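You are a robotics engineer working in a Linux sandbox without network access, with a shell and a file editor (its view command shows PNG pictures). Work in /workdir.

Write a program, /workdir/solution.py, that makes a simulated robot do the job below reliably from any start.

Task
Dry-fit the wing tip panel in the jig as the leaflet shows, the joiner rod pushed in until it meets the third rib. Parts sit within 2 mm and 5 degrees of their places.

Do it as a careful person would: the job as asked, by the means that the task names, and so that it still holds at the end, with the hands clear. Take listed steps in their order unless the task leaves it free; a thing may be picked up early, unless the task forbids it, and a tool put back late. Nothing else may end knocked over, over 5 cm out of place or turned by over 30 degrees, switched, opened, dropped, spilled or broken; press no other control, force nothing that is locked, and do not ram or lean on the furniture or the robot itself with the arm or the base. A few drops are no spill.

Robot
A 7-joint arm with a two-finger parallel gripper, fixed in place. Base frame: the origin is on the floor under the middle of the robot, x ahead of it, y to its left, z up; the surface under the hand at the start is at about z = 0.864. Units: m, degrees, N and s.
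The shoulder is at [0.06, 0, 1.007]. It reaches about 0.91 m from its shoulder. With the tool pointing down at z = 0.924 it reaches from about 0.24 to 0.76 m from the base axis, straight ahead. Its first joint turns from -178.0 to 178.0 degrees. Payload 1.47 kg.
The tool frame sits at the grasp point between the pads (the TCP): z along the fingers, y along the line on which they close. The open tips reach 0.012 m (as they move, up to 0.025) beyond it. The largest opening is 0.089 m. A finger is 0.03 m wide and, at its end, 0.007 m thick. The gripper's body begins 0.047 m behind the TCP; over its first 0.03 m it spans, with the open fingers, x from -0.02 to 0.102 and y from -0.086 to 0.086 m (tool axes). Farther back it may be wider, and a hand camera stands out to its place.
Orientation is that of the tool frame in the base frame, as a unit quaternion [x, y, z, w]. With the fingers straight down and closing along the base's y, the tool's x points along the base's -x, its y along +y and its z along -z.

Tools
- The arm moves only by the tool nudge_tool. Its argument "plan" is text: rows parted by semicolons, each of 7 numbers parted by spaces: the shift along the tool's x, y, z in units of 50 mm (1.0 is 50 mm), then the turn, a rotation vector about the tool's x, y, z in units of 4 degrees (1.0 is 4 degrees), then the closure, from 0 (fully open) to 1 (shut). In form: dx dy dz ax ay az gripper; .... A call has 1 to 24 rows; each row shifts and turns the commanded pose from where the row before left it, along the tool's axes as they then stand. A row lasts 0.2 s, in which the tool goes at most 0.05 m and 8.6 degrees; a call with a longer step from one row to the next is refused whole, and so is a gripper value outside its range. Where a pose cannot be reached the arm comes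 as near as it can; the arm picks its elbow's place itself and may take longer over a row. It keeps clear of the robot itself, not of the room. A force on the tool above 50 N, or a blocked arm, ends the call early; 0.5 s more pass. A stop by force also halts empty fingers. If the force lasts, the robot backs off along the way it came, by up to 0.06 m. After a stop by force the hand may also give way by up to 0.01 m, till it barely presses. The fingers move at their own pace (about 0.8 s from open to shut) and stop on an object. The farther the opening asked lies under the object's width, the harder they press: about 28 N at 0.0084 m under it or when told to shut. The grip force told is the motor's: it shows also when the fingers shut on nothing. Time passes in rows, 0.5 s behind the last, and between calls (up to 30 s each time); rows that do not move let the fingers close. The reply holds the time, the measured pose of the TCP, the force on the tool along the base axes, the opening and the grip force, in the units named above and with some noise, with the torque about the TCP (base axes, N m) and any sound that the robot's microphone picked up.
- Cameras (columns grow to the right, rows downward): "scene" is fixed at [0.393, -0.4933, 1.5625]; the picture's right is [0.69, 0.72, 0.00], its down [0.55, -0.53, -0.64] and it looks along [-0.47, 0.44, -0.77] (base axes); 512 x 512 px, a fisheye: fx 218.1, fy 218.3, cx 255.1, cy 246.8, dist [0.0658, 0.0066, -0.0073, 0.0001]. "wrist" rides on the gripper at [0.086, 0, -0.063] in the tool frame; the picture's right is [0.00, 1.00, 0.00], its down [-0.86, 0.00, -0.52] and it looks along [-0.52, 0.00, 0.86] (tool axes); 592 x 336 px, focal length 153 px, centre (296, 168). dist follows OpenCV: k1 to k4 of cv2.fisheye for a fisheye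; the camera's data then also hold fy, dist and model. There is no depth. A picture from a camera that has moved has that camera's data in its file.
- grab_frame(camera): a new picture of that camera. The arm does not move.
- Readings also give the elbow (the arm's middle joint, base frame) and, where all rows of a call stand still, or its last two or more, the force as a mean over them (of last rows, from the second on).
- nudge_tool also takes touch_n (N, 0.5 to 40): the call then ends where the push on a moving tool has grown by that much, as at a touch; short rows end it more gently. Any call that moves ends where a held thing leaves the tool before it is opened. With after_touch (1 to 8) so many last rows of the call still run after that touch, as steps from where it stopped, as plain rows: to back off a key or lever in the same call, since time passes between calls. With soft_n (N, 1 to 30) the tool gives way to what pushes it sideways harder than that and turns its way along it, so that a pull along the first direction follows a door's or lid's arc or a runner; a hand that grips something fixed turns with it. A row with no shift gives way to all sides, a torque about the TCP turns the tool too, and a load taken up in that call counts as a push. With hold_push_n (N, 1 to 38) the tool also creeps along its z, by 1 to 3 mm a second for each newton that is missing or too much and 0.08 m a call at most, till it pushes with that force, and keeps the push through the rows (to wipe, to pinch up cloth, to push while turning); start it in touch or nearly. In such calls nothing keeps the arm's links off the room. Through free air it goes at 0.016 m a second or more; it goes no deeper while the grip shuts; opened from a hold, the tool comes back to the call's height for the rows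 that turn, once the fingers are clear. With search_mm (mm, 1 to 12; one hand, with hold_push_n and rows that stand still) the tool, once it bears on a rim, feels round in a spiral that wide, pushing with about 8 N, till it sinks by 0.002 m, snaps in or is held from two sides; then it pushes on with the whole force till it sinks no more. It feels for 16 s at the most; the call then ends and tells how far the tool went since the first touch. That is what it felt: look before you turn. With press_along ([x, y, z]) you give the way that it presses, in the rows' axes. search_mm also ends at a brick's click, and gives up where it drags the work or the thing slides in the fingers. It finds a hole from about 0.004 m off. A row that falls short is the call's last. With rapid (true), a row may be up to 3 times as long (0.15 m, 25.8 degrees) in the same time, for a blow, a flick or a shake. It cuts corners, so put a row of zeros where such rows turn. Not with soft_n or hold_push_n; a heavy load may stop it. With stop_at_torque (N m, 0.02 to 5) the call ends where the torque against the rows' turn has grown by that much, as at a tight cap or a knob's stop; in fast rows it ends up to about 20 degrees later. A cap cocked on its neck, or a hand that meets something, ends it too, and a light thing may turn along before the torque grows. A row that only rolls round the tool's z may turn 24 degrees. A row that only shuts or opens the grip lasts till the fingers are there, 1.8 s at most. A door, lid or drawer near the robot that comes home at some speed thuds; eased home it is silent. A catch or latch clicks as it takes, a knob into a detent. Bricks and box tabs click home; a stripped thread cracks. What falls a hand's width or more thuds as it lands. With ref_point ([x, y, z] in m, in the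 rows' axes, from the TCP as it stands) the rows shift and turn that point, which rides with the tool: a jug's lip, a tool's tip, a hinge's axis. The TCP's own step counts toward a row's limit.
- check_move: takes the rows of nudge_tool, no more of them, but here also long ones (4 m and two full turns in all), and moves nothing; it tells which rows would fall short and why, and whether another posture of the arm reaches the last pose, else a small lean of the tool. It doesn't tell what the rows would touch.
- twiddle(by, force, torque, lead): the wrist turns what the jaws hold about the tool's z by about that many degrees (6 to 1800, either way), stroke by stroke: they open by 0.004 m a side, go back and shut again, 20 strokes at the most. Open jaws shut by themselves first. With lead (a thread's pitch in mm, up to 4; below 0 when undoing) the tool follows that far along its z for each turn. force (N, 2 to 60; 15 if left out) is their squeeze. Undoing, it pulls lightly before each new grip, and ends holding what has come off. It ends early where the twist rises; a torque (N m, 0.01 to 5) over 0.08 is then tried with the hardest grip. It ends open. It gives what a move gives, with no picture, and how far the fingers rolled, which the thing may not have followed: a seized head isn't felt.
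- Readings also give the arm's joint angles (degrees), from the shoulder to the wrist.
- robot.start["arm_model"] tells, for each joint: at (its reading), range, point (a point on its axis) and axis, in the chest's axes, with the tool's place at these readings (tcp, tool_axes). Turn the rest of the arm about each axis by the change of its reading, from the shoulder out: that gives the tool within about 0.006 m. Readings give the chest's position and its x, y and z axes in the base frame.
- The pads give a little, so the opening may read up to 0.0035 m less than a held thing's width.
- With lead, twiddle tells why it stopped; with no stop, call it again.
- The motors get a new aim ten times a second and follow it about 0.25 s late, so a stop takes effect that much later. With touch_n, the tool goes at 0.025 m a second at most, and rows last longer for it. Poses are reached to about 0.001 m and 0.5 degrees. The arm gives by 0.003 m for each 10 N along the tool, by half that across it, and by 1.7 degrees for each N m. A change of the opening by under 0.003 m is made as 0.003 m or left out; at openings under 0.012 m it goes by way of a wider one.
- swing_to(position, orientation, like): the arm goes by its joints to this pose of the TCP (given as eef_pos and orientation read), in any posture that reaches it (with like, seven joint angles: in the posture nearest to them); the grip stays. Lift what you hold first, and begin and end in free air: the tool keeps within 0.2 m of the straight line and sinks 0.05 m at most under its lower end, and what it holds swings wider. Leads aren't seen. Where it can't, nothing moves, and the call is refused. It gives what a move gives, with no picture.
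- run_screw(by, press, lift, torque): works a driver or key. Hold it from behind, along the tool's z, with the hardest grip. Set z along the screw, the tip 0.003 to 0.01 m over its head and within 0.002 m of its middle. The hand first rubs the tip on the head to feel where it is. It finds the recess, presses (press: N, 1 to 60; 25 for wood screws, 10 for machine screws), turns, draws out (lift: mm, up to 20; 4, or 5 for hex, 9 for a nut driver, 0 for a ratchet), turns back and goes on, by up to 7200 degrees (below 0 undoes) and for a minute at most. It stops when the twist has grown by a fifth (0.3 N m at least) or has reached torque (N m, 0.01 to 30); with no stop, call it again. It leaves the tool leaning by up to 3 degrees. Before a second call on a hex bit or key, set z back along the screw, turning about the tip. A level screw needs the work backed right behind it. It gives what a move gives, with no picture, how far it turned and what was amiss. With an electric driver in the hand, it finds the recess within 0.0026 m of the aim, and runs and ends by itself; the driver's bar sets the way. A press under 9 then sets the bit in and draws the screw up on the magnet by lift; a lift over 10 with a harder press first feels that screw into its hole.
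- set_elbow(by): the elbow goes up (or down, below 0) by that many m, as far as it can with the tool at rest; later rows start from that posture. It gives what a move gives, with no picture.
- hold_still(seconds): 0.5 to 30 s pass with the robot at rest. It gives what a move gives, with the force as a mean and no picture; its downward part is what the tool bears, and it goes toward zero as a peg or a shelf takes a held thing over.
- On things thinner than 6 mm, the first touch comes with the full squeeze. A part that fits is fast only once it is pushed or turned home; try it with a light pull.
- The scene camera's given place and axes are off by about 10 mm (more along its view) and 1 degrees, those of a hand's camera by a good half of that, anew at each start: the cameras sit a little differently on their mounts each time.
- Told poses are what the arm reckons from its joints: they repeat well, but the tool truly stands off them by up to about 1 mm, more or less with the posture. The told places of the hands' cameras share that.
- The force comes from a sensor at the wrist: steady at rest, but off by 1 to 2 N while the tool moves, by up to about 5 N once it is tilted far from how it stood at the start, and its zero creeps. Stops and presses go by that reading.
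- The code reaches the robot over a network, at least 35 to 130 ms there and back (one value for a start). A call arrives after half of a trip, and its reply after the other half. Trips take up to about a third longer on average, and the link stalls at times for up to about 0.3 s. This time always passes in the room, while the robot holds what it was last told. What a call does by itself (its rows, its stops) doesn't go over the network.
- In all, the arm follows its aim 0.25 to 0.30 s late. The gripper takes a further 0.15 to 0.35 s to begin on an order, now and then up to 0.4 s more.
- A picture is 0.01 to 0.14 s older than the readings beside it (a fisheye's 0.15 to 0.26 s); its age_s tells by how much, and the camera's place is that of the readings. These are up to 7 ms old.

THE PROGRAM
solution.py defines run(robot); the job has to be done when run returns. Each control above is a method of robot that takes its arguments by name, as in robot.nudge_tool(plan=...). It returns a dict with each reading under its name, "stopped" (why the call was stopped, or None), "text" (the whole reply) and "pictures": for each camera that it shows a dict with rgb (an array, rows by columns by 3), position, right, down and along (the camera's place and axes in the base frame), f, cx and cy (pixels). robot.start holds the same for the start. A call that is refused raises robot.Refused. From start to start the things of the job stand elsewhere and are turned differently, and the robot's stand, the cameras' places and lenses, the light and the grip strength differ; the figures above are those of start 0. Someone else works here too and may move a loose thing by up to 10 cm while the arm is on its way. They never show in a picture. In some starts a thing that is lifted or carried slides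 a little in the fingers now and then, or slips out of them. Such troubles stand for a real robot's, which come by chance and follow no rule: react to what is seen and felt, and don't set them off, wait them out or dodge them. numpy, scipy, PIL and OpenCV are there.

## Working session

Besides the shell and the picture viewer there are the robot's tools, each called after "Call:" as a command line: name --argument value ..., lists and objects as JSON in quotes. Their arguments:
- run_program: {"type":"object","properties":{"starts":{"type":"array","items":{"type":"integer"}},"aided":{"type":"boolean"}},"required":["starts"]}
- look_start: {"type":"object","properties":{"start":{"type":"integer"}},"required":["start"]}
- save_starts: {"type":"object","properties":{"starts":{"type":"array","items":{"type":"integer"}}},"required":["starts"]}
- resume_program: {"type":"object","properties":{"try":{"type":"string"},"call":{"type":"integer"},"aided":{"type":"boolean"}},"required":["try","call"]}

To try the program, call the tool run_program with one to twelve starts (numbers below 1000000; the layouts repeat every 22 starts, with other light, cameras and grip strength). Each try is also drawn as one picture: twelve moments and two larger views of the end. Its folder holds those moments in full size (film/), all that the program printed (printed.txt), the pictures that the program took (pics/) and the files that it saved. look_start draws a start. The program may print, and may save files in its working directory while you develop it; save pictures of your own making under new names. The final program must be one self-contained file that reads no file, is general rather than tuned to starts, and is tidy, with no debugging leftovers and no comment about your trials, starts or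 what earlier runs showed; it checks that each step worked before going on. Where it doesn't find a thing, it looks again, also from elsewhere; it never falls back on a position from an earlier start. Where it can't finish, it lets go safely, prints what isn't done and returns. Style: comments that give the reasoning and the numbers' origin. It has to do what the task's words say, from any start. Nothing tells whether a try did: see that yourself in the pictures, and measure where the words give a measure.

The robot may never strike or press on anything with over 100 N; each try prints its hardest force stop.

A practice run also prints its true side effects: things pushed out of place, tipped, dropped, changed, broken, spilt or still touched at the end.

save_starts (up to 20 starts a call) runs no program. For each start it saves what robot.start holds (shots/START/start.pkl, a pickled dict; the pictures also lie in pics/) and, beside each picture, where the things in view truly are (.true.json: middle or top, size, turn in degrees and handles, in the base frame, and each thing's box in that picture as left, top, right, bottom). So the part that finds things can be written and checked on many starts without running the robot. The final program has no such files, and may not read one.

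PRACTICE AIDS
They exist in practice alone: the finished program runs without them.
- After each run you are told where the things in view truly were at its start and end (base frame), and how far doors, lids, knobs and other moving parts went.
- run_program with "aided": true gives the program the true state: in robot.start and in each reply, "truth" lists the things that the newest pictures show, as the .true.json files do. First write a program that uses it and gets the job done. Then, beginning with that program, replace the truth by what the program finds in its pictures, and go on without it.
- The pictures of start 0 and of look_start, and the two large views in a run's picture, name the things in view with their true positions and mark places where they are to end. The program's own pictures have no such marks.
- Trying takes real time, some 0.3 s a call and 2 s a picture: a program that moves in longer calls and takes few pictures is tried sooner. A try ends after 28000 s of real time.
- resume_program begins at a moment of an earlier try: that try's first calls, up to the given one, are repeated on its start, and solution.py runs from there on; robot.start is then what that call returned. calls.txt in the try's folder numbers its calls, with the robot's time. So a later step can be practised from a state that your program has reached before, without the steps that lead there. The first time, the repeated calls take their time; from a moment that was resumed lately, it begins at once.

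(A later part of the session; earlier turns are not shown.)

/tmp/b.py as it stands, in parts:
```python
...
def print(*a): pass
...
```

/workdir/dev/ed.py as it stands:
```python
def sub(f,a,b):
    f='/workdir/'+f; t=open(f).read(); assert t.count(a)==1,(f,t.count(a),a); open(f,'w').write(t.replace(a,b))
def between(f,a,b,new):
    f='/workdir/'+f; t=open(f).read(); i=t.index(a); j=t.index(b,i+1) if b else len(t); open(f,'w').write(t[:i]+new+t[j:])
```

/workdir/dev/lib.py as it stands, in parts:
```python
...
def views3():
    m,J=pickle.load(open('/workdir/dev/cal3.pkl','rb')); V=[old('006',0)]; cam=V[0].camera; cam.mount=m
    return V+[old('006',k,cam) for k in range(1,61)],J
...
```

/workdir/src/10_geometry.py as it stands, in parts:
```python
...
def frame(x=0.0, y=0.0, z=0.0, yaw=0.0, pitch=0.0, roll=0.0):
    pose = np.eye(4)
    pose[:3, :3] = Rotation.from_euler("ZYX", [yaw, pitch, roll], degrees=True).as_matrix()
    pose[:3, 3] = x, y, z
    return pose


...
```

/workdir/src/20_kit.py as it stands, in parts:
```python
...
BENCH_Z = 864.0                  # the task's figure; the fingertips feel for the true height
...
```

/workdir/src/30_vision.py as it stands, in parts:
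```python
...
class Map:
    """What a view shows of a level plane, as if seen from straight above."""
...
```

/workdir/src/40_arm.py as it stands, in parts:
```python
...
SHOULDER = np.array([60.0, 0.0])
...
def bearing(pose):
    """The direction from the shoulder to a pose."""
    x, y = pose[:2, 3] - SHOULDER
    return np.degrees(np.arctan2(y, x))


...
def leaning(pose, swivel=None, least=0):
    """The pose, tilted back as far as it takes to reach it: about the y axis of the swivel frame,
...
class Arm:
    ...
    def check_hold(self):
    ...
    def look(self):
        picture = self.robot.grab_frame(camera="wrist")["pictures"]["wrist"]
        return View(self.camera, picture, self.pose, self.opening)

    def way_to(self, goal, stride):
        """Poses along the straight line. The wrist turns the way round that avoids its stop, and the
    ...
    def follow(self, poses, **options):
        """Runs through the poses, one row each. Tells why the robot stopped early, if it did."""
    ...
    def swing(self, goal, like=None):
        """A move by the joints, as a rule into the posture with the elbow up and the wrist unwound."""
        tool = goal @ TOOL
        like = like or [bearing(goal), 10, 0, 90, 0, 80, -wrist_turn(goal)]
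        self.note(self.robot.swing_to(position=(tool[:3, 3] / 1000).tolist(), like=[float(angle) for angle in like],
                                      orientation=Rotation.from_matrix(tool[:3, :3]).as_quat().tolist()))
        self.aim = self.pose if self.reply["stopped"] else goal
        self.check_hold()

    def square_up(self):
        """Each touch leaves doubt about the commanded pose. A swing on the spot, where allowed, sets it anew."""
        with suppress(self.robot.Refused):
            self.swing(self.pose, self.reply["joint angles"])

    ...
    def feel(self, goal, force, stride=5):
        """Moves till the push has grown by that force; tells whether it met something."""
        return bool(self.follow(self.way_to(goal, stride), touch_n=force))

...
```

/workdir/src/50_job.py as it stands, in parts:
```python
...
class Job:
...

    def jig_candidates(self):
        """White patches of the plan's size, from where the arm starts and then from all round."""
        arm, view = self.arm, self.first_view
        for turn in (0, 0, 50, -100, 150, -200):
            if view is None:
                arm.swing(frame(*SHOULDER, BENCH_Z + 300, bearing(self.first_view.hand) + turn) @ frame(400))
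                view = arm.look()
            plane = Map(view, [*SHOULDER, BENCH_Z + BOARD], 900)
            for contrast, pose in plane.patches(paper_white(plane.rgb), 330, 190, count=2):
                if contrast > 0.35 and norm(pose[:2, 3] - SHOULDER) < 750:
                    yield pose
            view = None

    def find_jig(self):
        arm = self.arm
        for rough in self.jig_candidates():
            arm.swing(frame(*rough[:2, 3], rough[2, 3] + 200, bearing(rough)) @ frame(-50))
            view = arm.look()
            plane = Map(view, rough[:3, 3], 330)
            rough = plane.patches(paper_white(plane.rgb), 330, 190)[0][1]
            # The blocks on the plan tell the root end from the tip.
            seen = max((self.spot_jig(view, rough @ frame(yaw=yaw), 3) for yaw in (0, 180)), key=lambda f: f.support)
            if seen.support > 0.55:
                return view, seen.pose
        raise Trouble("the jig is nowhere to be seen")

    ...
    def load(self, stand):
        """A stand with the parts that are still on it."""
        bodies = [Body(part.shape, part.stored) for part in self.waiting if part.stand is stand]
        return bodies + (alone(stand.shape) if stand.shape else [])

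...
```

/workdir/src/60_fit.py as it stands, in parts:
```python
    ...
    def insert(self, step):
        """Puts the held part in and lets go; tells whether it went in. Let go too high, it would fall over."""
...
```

```bash
cd /workdir && python3 - <<'E'
import glob,pickle,re,collections
c=collections.Counter()
for f in sorted(glob.glob('runs/0[3-5]*/log.pkl'))[-60:]:
    try: L=pickle.load(open(f,'rb'))
    except Exception as e: continue
    for k in L['calls']:
        s=k.get('stopped')
        if s: c[re.sub(r'[\d.]+','#',s)]+=1
for k,v in c.most_common(): print(v,k)
E
for n in $(ls shots | sort -n | tail -n +23); do python3 -c "
import pickle;s=pickle.load(open('shots/$n/start.pkl','rb'));print($n,$n%22,s['eef_pos'],end=' | ')"; done; cat go.sh; cat src/90_debug.py | head -80
```

```text
4277 stopped in row #: the force on the tool changed by as much as was asked; the commanded pose now lies on the row's line, as far along as the tool got
15 stopped in row #: the held thing left the tool; the commanded pose is now the measured one
1 stopped in row #: the arm was blocked; the commanded pose is now the measured one
22 0 [0.3192, -0.028, 1.1811] | 23 1 [0.1715, 0.4297, 1.1522] | 24 2 [0.2442, 0.3929, 1.1909] | 25 3 [0.1919, 0.331, 1.1853] | 26 4 [0.2941, 0.1271, 1.2033] | 27 5 [0.0651, 0.3778, 1.195] | 28 6 [0.1057, 0.3771, 1.2022] | 29 7 [0.2159, 0.3565, 1.1866] | 30 8 [-0.1013, 0.378, 1.1765] | 31 9 [0.3988, 0.0603, 1.1171] | 32 10 [0.338, 0.2069, 1.1188] | 33 11 [0.3984, 0.2353, 1.2121] | 34 12 [0.4333, 0.0634, 1.1378] | 35 13 [0.375, 0.3344, 1.1526] | 36 14 [0.3901, 0.2339, 1.2] | 37 15 [0.4162, 0.0149, 1.1697] | 38 16 [0.2922, 0.132, 1.1851] | 39 17 [0.1605, 0.5008, 1.1232] | 200 2 [0.3719, 0.1235, 1.1183] | 201 3 [0.2196, 0.2935, 1.1712] | 202 4 [0.3134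, 0.295, 1.1569] | 203 5 [0.0018, 0.3916, 1.2091] | 204 6 [0.0509, 0.3882, 1.2154] | 205 7 [0.1075, 0.3931, 1.1681] | 206 8 [0.1747, 0.3411, 1.2194] | 207 9 [0.1537, 0.4635, 1.165] | 208 10 [0.2937, 0.43, 1.1558] | 209 11 [0.1443, 0.3324, 1.1734] | 210 12 [0.3159, 0.3515, 1.1925] | 216 18 [0.3892, -0.2506, 1.2014] | #!/bin/bash
# [X='python settings'] go.sh [run state]: build, for a fresh start or for a resume; prints the call number
cd /workdir
if [ -n "$1" ]; then echo "RESUME = ('$1', '$2')" > /tmp/r.py; t=$(grep "KEEP $2 " runs/$1/notes.txt | awk '{print $4}'); awk -v t=$t '$2==t {print; exit}' runs/$1/calls.txt; else echo "RESUME = None" > /tmp/r.py; fi
echo "DROP = []; $X" >> /tmp/r.py
./build.sh /tmp/r.py exp/e8.py exp/e5.py


# ---------------------------------------------------------------- debug
import pickle, os, time, traceback, builtins, random
np.set_printoptions(precision=2, suppress=True, linewidth=200)
LOG = dict(views=[], calls=[], searches=[])
def six(p): return np.r_[p[:3, 3], angles(p)]
_look = Arm.look
def look(self):
    got = {}; grab = self.robot.grab_frame
    class R:
        def grab_frame(s, **k): got.update(grab(**k)); return got
    robot, self.robot = self.robot, R()
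    try: v = _look(self)
    finally: self.robot = robot
    c = self.camera
    LOG['views'].append(dict(hand=v.hand, opening=self.opening, mount=c.mount, focal=c.focal, centre=c.centre, told=c.told, call=len(LOG['calls']), truth=got.get('truth'), t=got.get('t')))
    v.number = len(LOG['views']) - 1
    return v
Arm.look = look
_note = Arm.note
def note(self, reply):
    _note(self, reply)
    LOG['calls'].append({k: reply.get(k) for k in ('t', 'eef_pos', 'orientation', 'contact_force', 'torque', 'grip_width', 'grasp_force', 'joint angles', 'stopped', 'text', 'truth')})
    if len(LOG['calls']) > globals().get('CAP_CALLS', 1e9): raise RuntimeError('call cap')
Arm.note = note
def dump(): pickle.dump(LOG, open('log.pkl', 'wb'))
def state(job):
    return dict(jig=job.jig, bench=job.bench, white=job.white, stands=dict(job.stands), waiting=[p.name for p in job.waiting],
              fitted=[([p.name for p in PARTS if p.shape is b.shape][0], b.pose) for b in job.fitted], mount=job.arm.camera.mount, told=job.arm.camera.told,
              focal=job.arm.camera.focal, centre=job.arm.camera.centre, aim=job.arm.aim, closure=job.arm.closure, extra=getattr(job, 'extra', None))
def keep(job, name):
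    pickle.dump(state(job), open(f'state_{name}.pkl', 'wb')); print('KEEP', name, 't', job.arm.reply['t'])
def restore(robot, path):
    st = pickle.load(open('/workdir/runs/' + path, 'rb')); job = Job.__new__(Job); arm = job.arm = Arm.__new__(Arm)
    arm.robot = robot; arm.hold(None); arm.closure = st['closure']; arm.note(robot.start); arm.aim = st['aim']
    c = arm.camera = Camera.__new__(Camera); c.mount, c.told, c.focal, c.centre = st['mount'], st['told'], st['focal'], st['centre']
    job.jig, job.bench, job.white, job.stands, job.extra = st['jig'], st['bench'], st['white'], st['stands'], st['extra']
    job.waiting = [p for p in PARTS if p.name in st['waiting']]
    job.fitted = [Body([p.shape for p in PARTS if p.name == n][0], pose) for n, pose in st['fitted']]
    arm.square_up(); return job
def quiet():
    out = open('notes.txt', 'w')
    def say(*a): builtins.print(*[round(float(x), 2) if isinstance(x, (float, np.floating)) else x for x in a], file=out, flush=True)
    globals()['print'] = say
_sort = Job.sort_ribs
def sort_ribs(job):
    if not getattr(job, 'extra', None): job.extra = [p.name for p in _sort(job)]; print(job.extra)
    return [[p for p in PARTS if p.name == n][0] for n in job.extra]
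Job.sort_ribs = sort_ribs
_over = Job.look_over
def look_over(job, line):
    LOG['searches'].append(dict(state(job), line=line, first=len(LOG['views']))); print('  look over', six(inv(job.jig) @ line), 't', job.arm.reply['t'], 'search', len(LOG['searches']) - 1)
    return _over(job, line)
Job.look_over = look_over
NAMES = 'spar edge rib1 rib2 rib3 rib4 rib5 rib6 block nose cap rod'.split()
```

Call:
save_starts --starts '[1008,1030,1052,1074,1096,1118,1140,1162,1184,1206]'

```text
shots/1008: start.pkl, pics/000_scene.true.json, pics/000_wrist.true.json
shots/1030: start.pkl, pics/000_scene.true.json, pics/000_wrist.true.json
shots/1052: start.pkl, pics/000_scene.true.json, pics/000_wrist.true.json
shots/1074: start.pkl, pics/000_scene.true.json, pics/000_wrist.true.json
shots/1096: start.pkl, pics/000_scene.true.json, pics/000_wrist.true.json
shots/1118: start.pkl, pics/000_scene.true.json, pics/000_wrist.true.json
shots/1140: start.pkl, pics/000_scene.true.json, pics/000_wrist.true.json
shots/1162: start.pkl, pics/000_scene.true.json, pics/000_wrist.true.json
shots/1184: start.pkl, pics/000_scene.true.json, pics/000_wrist.true.json
shots/1206: start.pkl, pics/000_scene.true.json, pics/000_wrist.true.json
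```

```bash
cd /workdir && for n in 1008 1030 1052 1074 1096 1118 1140 1162 1184 1206; do python3 -c "
import pickle;s=pickle.load(open('shots/$n/start.pkl','rb'));print($n,$n%22,s['eef_pos'],s['joint angles'])"; done
cat > /tmp/e.py <<'E'
import sys; sys.path.insert(0,'/workdir/dev')
from ed import *
sub('src/40_arm.py','''    def square_up(self):''','''    def orbit(self, heading):
        """Turns the arm to that bearing. The room is not known yet, and shelves may stand right by the hand,
        so it is first drawn in to 320 mm from the shoulder, or nearer, and feels its way round."""
        for radius in (320, 260):
            hub, turn = frame(*SHOULDER, 0, bearing(self.aim)), heading - bearing(self.aim)
            x, _, z = (inv(hub) @ self.aim)[:3, 3]
            near = frame(min(radius - x, 0), 0, max(BENCH_Z + 280 - z, 0)) @ inv(hub) @ self.aim
            arc = [hub @ frame(yaw=yaw) @ near for yaw in np.linspace(0, turn, int(abs(turn) / 4) + 2)]
            if not self.follow(self.way_to(hub @ near, 20) + arc, touch_n=10):
                return True
        return False

    def square_up(self):''')
between('src/50_job.py','    def jig_candidates(self):','            plane = Map(view, [*SHOULDER','''    def jig_candidates(self):
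        """White patches of the plan's size, from where the arm starts and then from all round."""
        arm, view = self.arm, self.first_view
        for heading in (None, 40, 90, 0, -50, 140, -100):
            if heading is not None:
                arm.orbit(heading)
                view = arm.look()
''')
sub('src/50_job.py','''                    yield pose
            view = None
''','''                    yield pose
''')
sub('src/50_job.py','''            arm.swing(frame(*rough[:2, 3], rough[2, 3] + 200, bearing(rough)) @ frame(-50))
''','''            if not arm.orbit(bearing(rough)):
                continue
            arm.swing(frame(*arm.aim[:3, 3], bearing(rough)))
            if arm.feel(leaning(frame(*rough[:2, 3], rough[2, 3] + 200, bearing(rough)) @ frame(-50)), 10, 20):
                continue
''')
sub('src/40_arm.py','''        self.aim = self.pose if self.reply["stopped"] else goal
        self.check_hold()
''','''        self.aim = self.pose if self.reply["stopped"] else goal
        self.check_hold()
''')
E
cat dev/ed.py; python3 /tmp/e.py; sed -n '/def jig_candidates/,/def spot_jig/p' src/50_job.py
```

```text
1008 18 [0.3517, -0.1326, 1.12] [-85.7, -42.6, 37.7, 117.5, 24.7, 97.8, 127.5]
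1030 18 [0.416, 0.2753, 1.1811] [36.5, -1.1, 1.2, 82.7, 0.0, 98.4, -142.3]
1052 18 [0.446, -0.1412, 1.1317] [-43.3, -12.6, 19.9, 102.3, 4.2, 89.6, 156.1]
1074 18 [0.3707, 0.3281, 1.1393] [45.5, -3.4, 1.0, 92.4, 0.0, 91.0, -133.5]
1096 18 [0.3409, 0.155, 1.1396] [61.2, -31.5, -21.6, 114.8, -11.2, 94.7, -138.4]
1118 18 [0.3914, 0.0046, 1.146] [-77.7, -47.9, 43.1, 109.6, 31.9, 106.7, 144.5]
1140 18 [0.3709, -0.0989, 1.1508] [-83.8, -41.0, 39.1, 110.2, 25.0, 102.7, 133.5]
1162 18 [0.406, 0.2219, 1.2143] [36.5, -6.1, -3.5, 82.2, -0.4, 103.9, -147.0]
1184 18 [0.2867, 0.1435, 1.1871] [55.9, -36.0, -13.1, 110.7, -7.9, 104.5, -136.8]
1206 18 [0.3358, 0.3183, 1.1381] [47.6, -9.5, 1.4, 99.1, 0.2, 90.5, -131.0]
def sub(f,a,b):
    f='/workdir/'+f; t=open(f).read(); assert t.count(a)==1,(f,t.count(a),a); open(f,'w').write(t.replace(a,b))
def between(f,a,b,new):
    f='/workdir/'+f; t=open(f).read(); i=t.index(a); j=t.index(b,i+1) if b else len(t); open(f,'w').write(t[:i]+new+t[j:])
    def jig_candidates(self):
        """White patches of the plan's size, from where the arm starts and then from all round."""
        arm, view = self.arm, self.first_view
        for heading in (None, 40, 90, 0, -50, 140, -100):
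            if heading is not None:
                arm.orbit(heading)
                view = arm.look()
            plane = Map(view, [*SHOULDER, BENCH_Z + BOARD], 900)
            for contrast, pose in plane.patches(paper_white(plane.rgb), 330, 190, count=2):
                if contrast > 0.35 and norm(pose[:2, 3] - SHOULDER) < 750:
                    yield pose

    def find_jig(self):
        arm = self.arm
        for rough in self.jig_candidates():
            if not arm.orbit(bearing(rough)):
                continue
            arm.swing(frame(*arm.aim[:3, 3], bearing(rough)))
            if arm.feel(leaning(frame(*rough[:2, 3], rough[2, 3] + 200, bearing(rough)) @ frame(-50)), 10, 20):
                continue
            view = arm.look()
            plane = Map(view, rough[:3, 3], 330)
            rough = plane.patches(paper_white(plane.rgb), 330, 190)[0][1]
            # The blocks on the plan tell the root end from the tip.
            seen = max((self.spot_jig(view, rough @ frame(yaw=yaw), 3) for yaw in (0, 180)), key=lambda f: f.support)
            if seen.support > 0.55:
                return view, seen.pose
        raise Trouble("the jig is nowhere to be seen")

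    def spot_jig(self, view, rough, turn):
```

```bash
cd /workdir && cat src/60_fit.py
```

```text
    # ------------------------------------------------------------ setting parts into the jig

    def present(self, place, height):
        """Holds the part over its place and measures how it lies in the hand. Gives the view from there and the jig
        as that view has it: the arm's small errors change with its posture, and cancel within one picture."""
        arm, shape = self.arm, self.arm.part.shape
        # Only the tail's end tells how a rib or the block lies lengthwise, so that is held over the white plan.
        tailed = shape in (RIB, TIP_BLOCK)
        arm.travel(leaning(above(self.jig @ frame(0, -25 * tailed) @ place, height) @ inv(arm.held)), self.clear)
        view, body = arm.look(), [Body(shape, arm.held)]
        rough = fit([view], view.hand, body, (4, 0, 0, 0, 0, 0), reaches=(7, 3)).pose if tailed else view.hand
        seen = fit([view], rough, body, (1, 0.4, 0.4, 0.3, 0.4, 0.3))
        arm.held = inv(view.hand) @ seen.pose @ arm.held
        others = [Body(shape, view.hand @ arm.held), *placed(self.jig, self.fitted)]
        jig = fit([view], self.jig, alone(JIG), (1, 1, 0.5, 0.1, 0.1, 0.3), others).pose
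        print('   in hand', untwist(inv(view.hand) @ seen.pose), seen.support, arm.opening, 'jig', untwist(inv(self.jig) @ jig))  #D
        return view, level(jig, self.jig[2, 3])

    def sweep(self, about, move):
        """Bears lightly on what is in the way and slides to and fro, so that an edge drops into its gap. Move is
        a shift and turn in the frame about. The hand ends midway between the walls it meets; tells if it met two."""
        arm, start, walls = self.arm, above(self.arm.aim, -1), []
        arm.follow([start])
        for side in (1, -1, 1):
            end = about @ twist(side * move) @ inv(about) @ start
            if arm.follow([between(arm.aim, end, share) for share in (0.25, 0.5, 0.75, 1)], touch_n=4):
                # A stop takes the downward push off as well.
                walls.append(arm.aim)
                start = above(start, -0.7)
                arm.follow([above(arm.aim, -0.7)])
            if len(walls) == 2 or (side < 0 and not walls):
                break
        ends = walls or [start]
        arm.follow([between(arm.aim, between(ends[0], ends[-1], 0.5), share) for share in (0.5, 1)])
        print('      sweep', move, [np.round(untwist(inv(about) @ wall @ inv(start) @ about) @ move / norm(move), 1) for wall in walls], about[:3, :3].T @ arm.force)  #D
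        return len(walls) == 2

    def seat(self, goal, held, moves, within, probe=(0, 0, 0), tilt=frame(), beyond=2):
        """Lowers a frame that the hand holds to its goal. Where it stops short, it is swept by one of the moves
        after the other, till the probe point is within that height of its place. Gives the height that is left."""
        arm, force = self.arm, 2
        for move in (*moves, None):
            arm.feel(goal @ level(inv(goal) @ arm.aim @ held, -beyond) @ tilt @ inv(held), force, 3)
            height = carry(inv(goal) @ arm.pose @ held, probe)[2] - probe[2]
            print('    down', bool(arm.reply['stopped']), round(height, 1), untwist(inv(goal) @ arm.pose @ held), goal[:3, :3].T @ arm.force)  #D
            if height < within or move is None:
                return height
            # Between two walls the part is in its gap, and a firmer push overcomes their friction.
            force = 4 if self.sweep(goal, move) else 2

    def press(self, point, moves):
        """Feels with the shut fingertips how far a part's top stands over that point of the jig. A part that stands
        proud is rubbed to and fro, so that it slides off whatever it rides on. The hand leans, so only the
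        tips' edge on the robot's side bears."""
        arm, spot = self.arm, self.jig @ frame(*point)
        hand = leaning(spot @ frame(0, 7, -tip_height(0), 180), spot @ frame(yaw=90), least=12)
        arm.set_opening(0)
        arm.travel(leaning(above(hand, 14)), self.clear)
        print('   press', point)  #D
        height = self.seat(spot, inv(hand) @ spot, moves, 1, beyond=5)
        self.withdraw()
        return height

    # Each put_ method brings the held part to its place and tells whether it went in far enough to be let go.

    def put_spar(self, place):
        arm = self.arm
        goal = self.present(place, 30)[1] @ place
        # The root post is taller than the stop at the tip, so the spar can be run up to it first.
        arm.go(goal @ frame(3, 0, 30) @ inv(arm.held))
        arm.feel(goal @ frame(3, 0, 17) @ inv(arm.held), 2)
        arm.feel(goal @ frame(-4, 0, 17) @ inv(arm.held), 1.5)
        print('    post', untwist(inv(goal) @ arm.pose @ arm.held))  #D
        arm.follow([goal @ frame((inv(goal) @ arm.pose @ arm.held)[0, 3] + 0.6, 0, 17) @ inv(arm.held)])
        return self.seat(goal, arm.held, [2 * ALONG, 2 * ACROSS, 3 * ALONG, 3 * ACROSS], 3) < 5.5

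    def put_edge(self, place):
        arm = self.arm
        # Front edge first: tilted like that it comes down behind the front guides with its tail still high.
        tilt = frame(0, -11.5, 2.2, roll=7) @ frame(0, 13)
        jig = self.present(place @ tilt, 12)[1]
        arm.go(above(jig @ place @ tilt, 10) @ inv(arm.held))
        height = self.seat(jig @ place @ level(tilt), arm.held, [2.5 * ALONG] * 2, 1, tilt=frame(roll=7))
        arm.feel(jig @ frame(0, -5) @ inv(jig) @ arm.aim, 4)
        print('    guides', untwist(inv(jig @ place @ level(tilt)) @ arm.pose @ arm.held), jig[:3, :3].T @ arm.force)  #D
        return height < 8

    def put_rib(self, place):
        arm, station = self.arm, place[0, 3]
        view, jig = self.present(place, 37)
        # Spar and trailing edge have some play, so the rib is aimed at slot and notch as they lie.
        others = [Body(RIB, view.hand @ arm.held), Body(JIG, jig), *placed(jig, self.fitted[2:])]
        spar, edge = (fit([view], jig @ body.pose, alone(body.shape), (0.6, 0.3, 0.2, 0.2, 0.05, 0.15), others)
                      for body in self.fitted[:2])
        slot, notch = carry(inv(jig) @ spar.pose, [station, 0, 0]), carry(inv(jig) @ edge.pose, [station, -10, 0])
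        print('   slot', slot - [station, SPAR_Y, 0], spar.support, 'notch', notch - [station, 62.3, 0], edge.support)  #D
        goal = jig @ frame(*slot[:2], 0, -np.degrees(np.arctan2(*(notch - slot)[:2])))
        held = arm.held @ frame(0, SPAR_Y - RIB_Y)
        # The tail is kept up till the slot is on the spar: dragged to and fro it would tip the trailing edge over.
        raised = frame(roll=2.5)
        arm.go(above(goal, 37) @ raised @ inv(held))
        moves = [2.5 * ACROSS, 2 * ALONG, 2.5 * ACROSS, 3.5 * ALONG, 5 * ACROSS]
        height = self.seat(goal, held, moves, 5.5, tilt=raised)
        if height >= 5.5:
            # A rib that has slid down in the fingers reads too high; but on the spar it is held from both sides.
            if not self.sweep(goal, 3 * ACROSS):
                return False
            held = above(held, 1 - height)
        self.seat(goal, held, [1.5 * ROUND, 2.5 * ROUND], 5, probe=(0, 97, 0))
        return True

    def put_block(self, place):
        arm = self.arm
        goal = self.present(frame(2) @ place, 34)[1] @ place @ frame(0, SPAR_Y - RIB_Y)
        held = arm.held @ frame(0, SPAR_Y - RIB_Y)
        # It passes the last rib's crown at a distance, and closes up to it over the spar.
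        arm.go(goal @ frame(2, 0, 34) @ inv(held))
        arm.feel(goal @ frame(2, 0, 23) @ inv(held), 2)
        arm.feel(goal @ frame(0, 0, 21) @ inv(held), 2)
        # One finger comes down on that rib, which leaves the block to slide the rest of the way.
        rest = 27 - inv(held)[2, 3]
        height = self.seat(goal, held, [2 * ACROSS, 1.5 * ALONG, 3 * ACROSS, 1.5 * ROUND, 2.5 * ALONG], rest + 1.2)
        arm.follow([above(arm.aim, 1)])
        return height < 14

    def stick_slide(self):
        """How far the held stick has slid toward the camera, told by where the white plan begins beyond its end."""
        arm, slides = self.arm, np.arange(-14, 14, 0.25)
        view, shape = arm.look(), arm.part.shape
        end = (arm.held @ core_of(shape))[:3, 3] + (size_of(shape)[0] / 2, -1, 2.5)
        points = carry(view.hand, end + np.outer(slides, (1, 0, 0)))
        shown = view.shows(points)
        white = shown & (blueness(sample(view.image, view.pixels(points)[None])[0] / self.white) > 0.87)
        print('   slid', slides[white.argmax()] if white.any() else None, slides[shown].max(initial=0))  #D
        # An end that is outside the picture lies at least as far out as the picture reaches.
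        return slides[white.argmax()] if white.any() else slides[shown].max(initial=0)

    def put_stick(self, place):
        arm, margin = self.arm, self.jig @ frame(-46, -92, 1, 180)
        # A stick that has tipped in the fingers would rock a rib out of its notch. So it is first brought down over
        # the plan's free margin, which levels it. There its end also shows, as it does not against the wooden bench.
        arm.travel(above(margin, self.clear - margin[2, 3]), self.clear)
        arm.touch(margin, 8, 10)
        print('   margin', bool(arm.reply['stopped']), six(inv(margin) @ arm.pose), arm.force)  #D
        arm.go(above(margin, 12), 6)
        arm.held = frame(self.stick_slide()) @ arm.held
        goal = self.present(place, 22)[1] @ place
        arm.go(above(goal, 14) @ inv(arm.held))
        return self.seat(goal, arm.held, [2 * ACROSS, 2.5 * ALONG, ROUND, 3 * ACROSS], 2) < 4

    def thread(self, tip, face, lever):
        """Feeds the rod's tip through the bore in the rib with that face, pecking round its rim if need be.
        For that the rod swivels about a point that far behind the face. Tells whether it got through."""
        arm = self.arm
        line = arm.aim @ tip @ frame(face - (inv(self.jig) @ arm.aim @ tip)[0, 3])
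        for peck in range(30):
            y, z = 0.45 * np.sqrt(peck) * np.array([np.cos(2.4 * peck), np.sin(2.4 * peck)])      # a sunflower's spiral
            aside = line @ frame(-lever) @ frame(yaw=np.degrees(y / lever), pitch=-np.degrees(z / lever)) @ frame(lever)
            arm.follow(arm.way_to(aside @ frame(-3) @ inv(tip), 5))
            arm.touch(aside @ frame(7) @ inv(tip), 2, 5)
            print('    peck', round(y, 1), round(z, 1), six(inv(self.jig) @ arm.pose @ tip) - [face, 0, 0, 0, 0, 0], self.jig[:3, :3].T @ arm.force)  #D
            if (inv(self.jig) @ arm.pose @ tip)[0, 3] > face + 4:
                self.ease()
                return True
        return False

    def ease(self):
        """The ribs are loose, and a rod that is fed too high lifts them. So it is let down onto the bore's floor."""
        self.arm.feel(above(self.arm.aim, -3), 1, 1)
        print('    eased', bool(self.arm.reply['stopped']), six(inv(self.jig) @ self.arm.pose), self.jig[:3, :3].T @ self.arm.force)  #D

    def shift_along(self, distance):
        """The aim, moved along the jig toward the tip."""
        return self.jig @ frame(distance) @ inv(self.jig) @ self.arm.aim

    def put_rod(self, place):
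        """Feeds the rod through the two bored ribs, as far as the hand can go beside the root post."""
        arm, jig = self.arm, self.jig
        # The rod is round, so the hand can lean about it to reach the far end of the jig.
        high = jig @ frame(-136, BORE[0], 25)
        tip = inv(leaning(high @ inv(arm.held @ frame(65)), high @ frame(yaw=90))) @ high
        arm.travel(high @ inv(tip), self.clear)
        # The camera cannot tell how high the tip is in the hand; a touch on the plan can.
        touched = arm.touch(above(high, -28) @ inv(tip), 1.2, 2)
        error = (inv(jig) @ arm.pose @ tip)[2, 3] - 5
        print('    plan', touched, error, jig[:3, :3].T @ arm.force)  #D
        if touched and error < 9:
            # Between the pads the rod can only have slid or tipped along the fingers.
            tip = frame(z=-error / arm.pose[2, 2]) @ tip
            arm.go(jig @ frame(-136, *BORE) @ inv(tip), 5)
            if self.thread(tip, STATIONS[0] - 1.5, 128):
                arm.touch(arm.aim @ tip @ frame(STATIONS[1] - 6 - (inv(jig) @ arm.aim @ tip)[0, 3]) @ inv(tip), 3, 5)
                self.ease()
                if self.thread(tip, STATIONS[1] - 1.5, 50):
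                    arm.touch(self.shift_along(-180 - (inv(jig) @ arm.pose)[0, 3]), 3, 5)
                    print('    fed', six(inv(jig) @ arm.pose @ tip), jig[:3, :3].T @ arm.force)  #D
                    return True
        arm.follow(arm.way_to(self.shift_along(-136 - (inv(jig) @ arm.pose @ tip)[0, 3]), 3))
        return False

    def push_rod(self, place):
        """Pushes the rod home with the side of the shut fingers. Gives how far its end stands out beyond its place."""
        arm, end = self.arm, self.jig @ place @ frame(-65)
        # The fingers come down behind the end of a rod that has only just entered the second bore.
        pusher = leaning(end @ frame(-72, 4, -6), end @ frame(-72, 0, 0, 90))
        arm.grip(0)
        arm.travel(pusher, self.clear)
        for force in (3, 6):
            arm.touch(end @ frame(62) @ inv(end) @ pusher, force, 5)
            # With the rod against the third rib, the finger's middle reads 14.1 mm from the place of the rod's end.
            proud = -(inv(end) @ arm.pose)[0, 3] - 14.1
            print('    pushed', proud, self.jig[:3, :3].T @ arm.force)  #D
            if proud < 1.2:
                break
        arm.follow(arm.way_to(self.shift_along(-12), 6))
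        self.withdraw()
        return proud

    # ------------------------------------------------------------ the steps

    def fetch(self, part):
        """Picks a part up. If it could not be taken in the usual way where it lay, it is set down and taken afresh."""
        self.pick(part)
        if norm((self.arm.held @ part.grip)[:3, 3]) > 8:
            self.stow()
            self.pick(part)

    def insert(self, step):
        """Puts the held part in and lets go; tells whether it went in. Let go too high, it would fall over."""
        try:
            seated = step.put(self, step.place)
        except Trouble:
            seated = False
        if seated:
            self.release(step.part.width + step.part.play)
        else:
            print(f"The {step.part.name} did not go in.")
            self.withdraw()
        return seated

    def standing_out(self, step):
        """By how much the part is felt to stand out of its place, at each of its marks. Pressing drives it home."""
        heights = [self.press(*mark) for mark in step.marks] or [self.push_rod(step.place)]
        print('   heights', np.round(heights, 1))  #D
        return np.array(heights)

    def install(self, step, done):
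        """Fetches a part, puts it in and feels whether it is home. One that is not is taken out and put in again."""
        part, place, proud = step.part, self.jig @ step.place, None
        for attempt in range(9):
            try:
                if self.arm.part:
                    # It did not go in. Its grip may be bad, or an earlier part may have come up into its way.
                    if attempt % 2 == 0 or part is JOINER_ROD:
                        self.stow()
                        self.press_again(done, marks=2)
                        self.fetch(part)
                elif proud is None:
                    self.fetch(part)
                elif part is JOINER_ROD and min(proud) > 0:
                    break                # lifting it would pull the ribs out
                elif min(proud) <= -3.5 or not self.take(part, above(place, np.mean(proud))):
                    self.recover(part, place)
                    self.fetch(part)
                proud = self.standing_out(step) if self.insert(step) else None
            except Dropped as drop:
                print(f"Fetching it back: {drop}.")
                self.withdraw()
                self.recover(part, drop.pose)
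                proud = None
            if proud is not None and is_home(proud):
                self.fitted.append(Body(part.shape, step.place))
                # Pulling a part out again or feeding the rod may lift the others, and pressing the dowel rocks
                # the ribs on their round chins.
                if attempt or part in (NOSE, JOINER_ROD):
                    self.press_again(done, marks=2 if attempt else 1)
                return
        raise Trouble(f"the {part.name} does not go into its place")

    def press_again(self, steps, marks):
        """Presses parts home once more, the last one first, at so many of their marks. The spar is left out:
        it lies under the ribs and goes down with them."""
        for step in reversed(steps[1:]):
            for chances in (2, 1, 0):
                if is_home([self.press(*mark) for mark in step.marks[:marks]]):
                    break
                if not chances:
                    raise Trouble(f"the {step.part.name} has come out of its place")
                if step.part.shape is RIB:
                    # Its tail may have jumped the notch. A pinch squares it over the notch again.
                    tail = self.jig @ step.place @ frame(0, 40, 9, 90)
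                    self.close_on(leaning(tail, tail), 44)
                    self.release(26)

    def stand_back(self):
        """Takes the hand well clear, to where its camera shows the whole panel."""
        self.arm.travel(leaning(frame(*self.jig[:2, 3], self.bench + 200, bearing(self.jig)) @ frame(-50)), self.clear)

    def let_go(self):
        """Ends safely: what the hand holds goes back onto its stand, or else is set down where it is."""
        arm = self.arm
        try:
            self.withdraw()
            if arm.part:
                self.stow()
        except (Trouble, Dropped, arm.robot.Refused):
            self.set_aside()
```

```bash
cd /workdir && cat > /tmp/e.py <<'E'
import sys; sys.path.insert(0,'/workdir/dev')
from ed import *
sub('src/40_arm.py','''        self.aim = self.pose if self.reply["stopped"] else goal
        self.check_hold()
''','''        self.aim = self.pose if self.reply["stopped"] else goal
        self.check_hold()
        return not self.reply["stopped"]
''')
sub('src/50_job.py','''            if not arm.orbit(bearing(rough)):
                continue
            arm.swing(frame(*arm.aim[:3, 3], bearing(rough)))
            if arm.feel(leaning(frame(*rough[:2, 3], rough[2, 3] + 200, bearing(rough)) @ frame(-50)), 10, 20):
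                continue
''','''            heading = bearing(rough)
            over = leaning(frame(*rough[:2, 3], rough[2, 3] + 200, heading) @ frame(-50))
            if not (arm.orbit(heading) and arm.swing(frame(*arm.aim[:3, 3], heading))) or arm.feel(over, 10, 20):
                continue
''')
E
python3 /tmp/e.py; X='LAST="spar"' ./go.sh; cat exp/e8.py | head -60; for s in 212 218 214; do echo == $s; cat runs/057_start$s/printed.txt; tail -1 runs/057_start$s/calls.txt; done; cat dev/big.py dev/sheet.py
```

```text
def drops(job):
    random.seed(int(job.white.sum() * 1e6))
    todo = list(DROP) if isinstance(DROP, (list, tuple)) else random.sample(NAMES, DROP); print('WILL DROP', todo)
    lift = job.lift
    def bad(part, held):
        name = NAMES[len(job.fitted)]
        if name not in todo: return lift(part, held)
        todo.remove(name); arm = job.arm; u = random.uniform; arm.hold(part, held)
        arm.go(leaning(above(arm.aim, 25)), 8)
        thin = part.width < 4
        arm.go(leaning(above(arm.aim, u(5, 25)) @ frame(u(-4, 4), u(-6, 6) if thin else u(-2, 2), 0, u(-4, 4), 0, u(-12, 12) * (thin or part is BLOCK))), 8)
        arm.hold(None); arm.grip(part.width + 14); arm.closure = 1; arm.part, arm.held, arm.width = part, held, part.width
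        arm.rise(job.bench + CLEAR); arm.grip(0)
    job.lift = bad
== 212
The joiner rod did not go in.
The panel is dry-fitted, with the joiner rod against the third rib.
911 1445.1 s nudge_tool
== 218
Fetching it back: the rib 6 of the holder slipped out of the fingers.
The joiner rod did not go in.
The panel is dry-fitted, with the joiner rod against the third rib.
1123 1731.4 s nudge_tool
== 214
The panel is dry-fitted, with the joiner rod against the third rib.
829 1231.6 s nudge_tool
# big.py RUN START k k k: chosen wrist pictures of a try
exec(open('/workdir/dev/lib.py').read())
d=f'/workdir/runs/{int(sys.argv[1]):03d}_start{sys.argv[2]}'
fs=sorted(glob.glob(d+'/pics/*_wrist.png'),key=lambda f:int(f.split('/')[-1].split('_')[0]))[1:]; ims=[]
ts=[(int(l.split()[0]),float(l.split()[1])) for l in open(d+'/calls.txt') if 'grab_frame' in l]
for k in map(int,sys.argv[3:]):
    im=(255*(cv2.imread(fs[k])/255)**.7).astype(np.uint8); cv2.putText(im,f'{k} {ts[k]}',(4,330),0,.6,(0,255,0),2); ims.append(im)
save(ims,3)
# sheet.py RUN START t0 t1 [every]: contact sheet of an unaided try's wrist pictures with times; prints the hand's path in the jig frame
exec(open('/workdir/dev/lib.py').read())
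d=f'/workdir/runs/{int(sys.argv[1]):03d}_start{sys.argv[2]}'; t0,t1=map(float,sys.argv[3:5]); ev=int(sys.argv[5]) if len(sys.argv)>5 else 1
ts=[(int(l.split()[0]),float(l.split()[1])) for l in open(d+'/calls.txt') if 'grab_frame' in l]
fs=sorted(glob.glob(d+'/pics/*_wrist.png'),key=lambda f:int(f.split('/')[-1].split('_')[0]))[1:]; ims=[]
print([(k,int(t)) for k,(c,t) in enumerate(ts) if t0<=t<=t1])
for k,((c,t),f) in list(enumerate(zip(ts,fs))):
    if t0<=t<=t1 and k%ev==0:
        im=cv2.resize((255*(cv2.imread(f)/255)**.7).astype(np.uint8),(400,227),interpolation=cv2.INTER_AREA); cv2.putText(im,f'{k} c{c} {t:.0f}s',(4,220),0,.55,(0,255,0),2); ims.append(im)
save(ims[:30],5)
```

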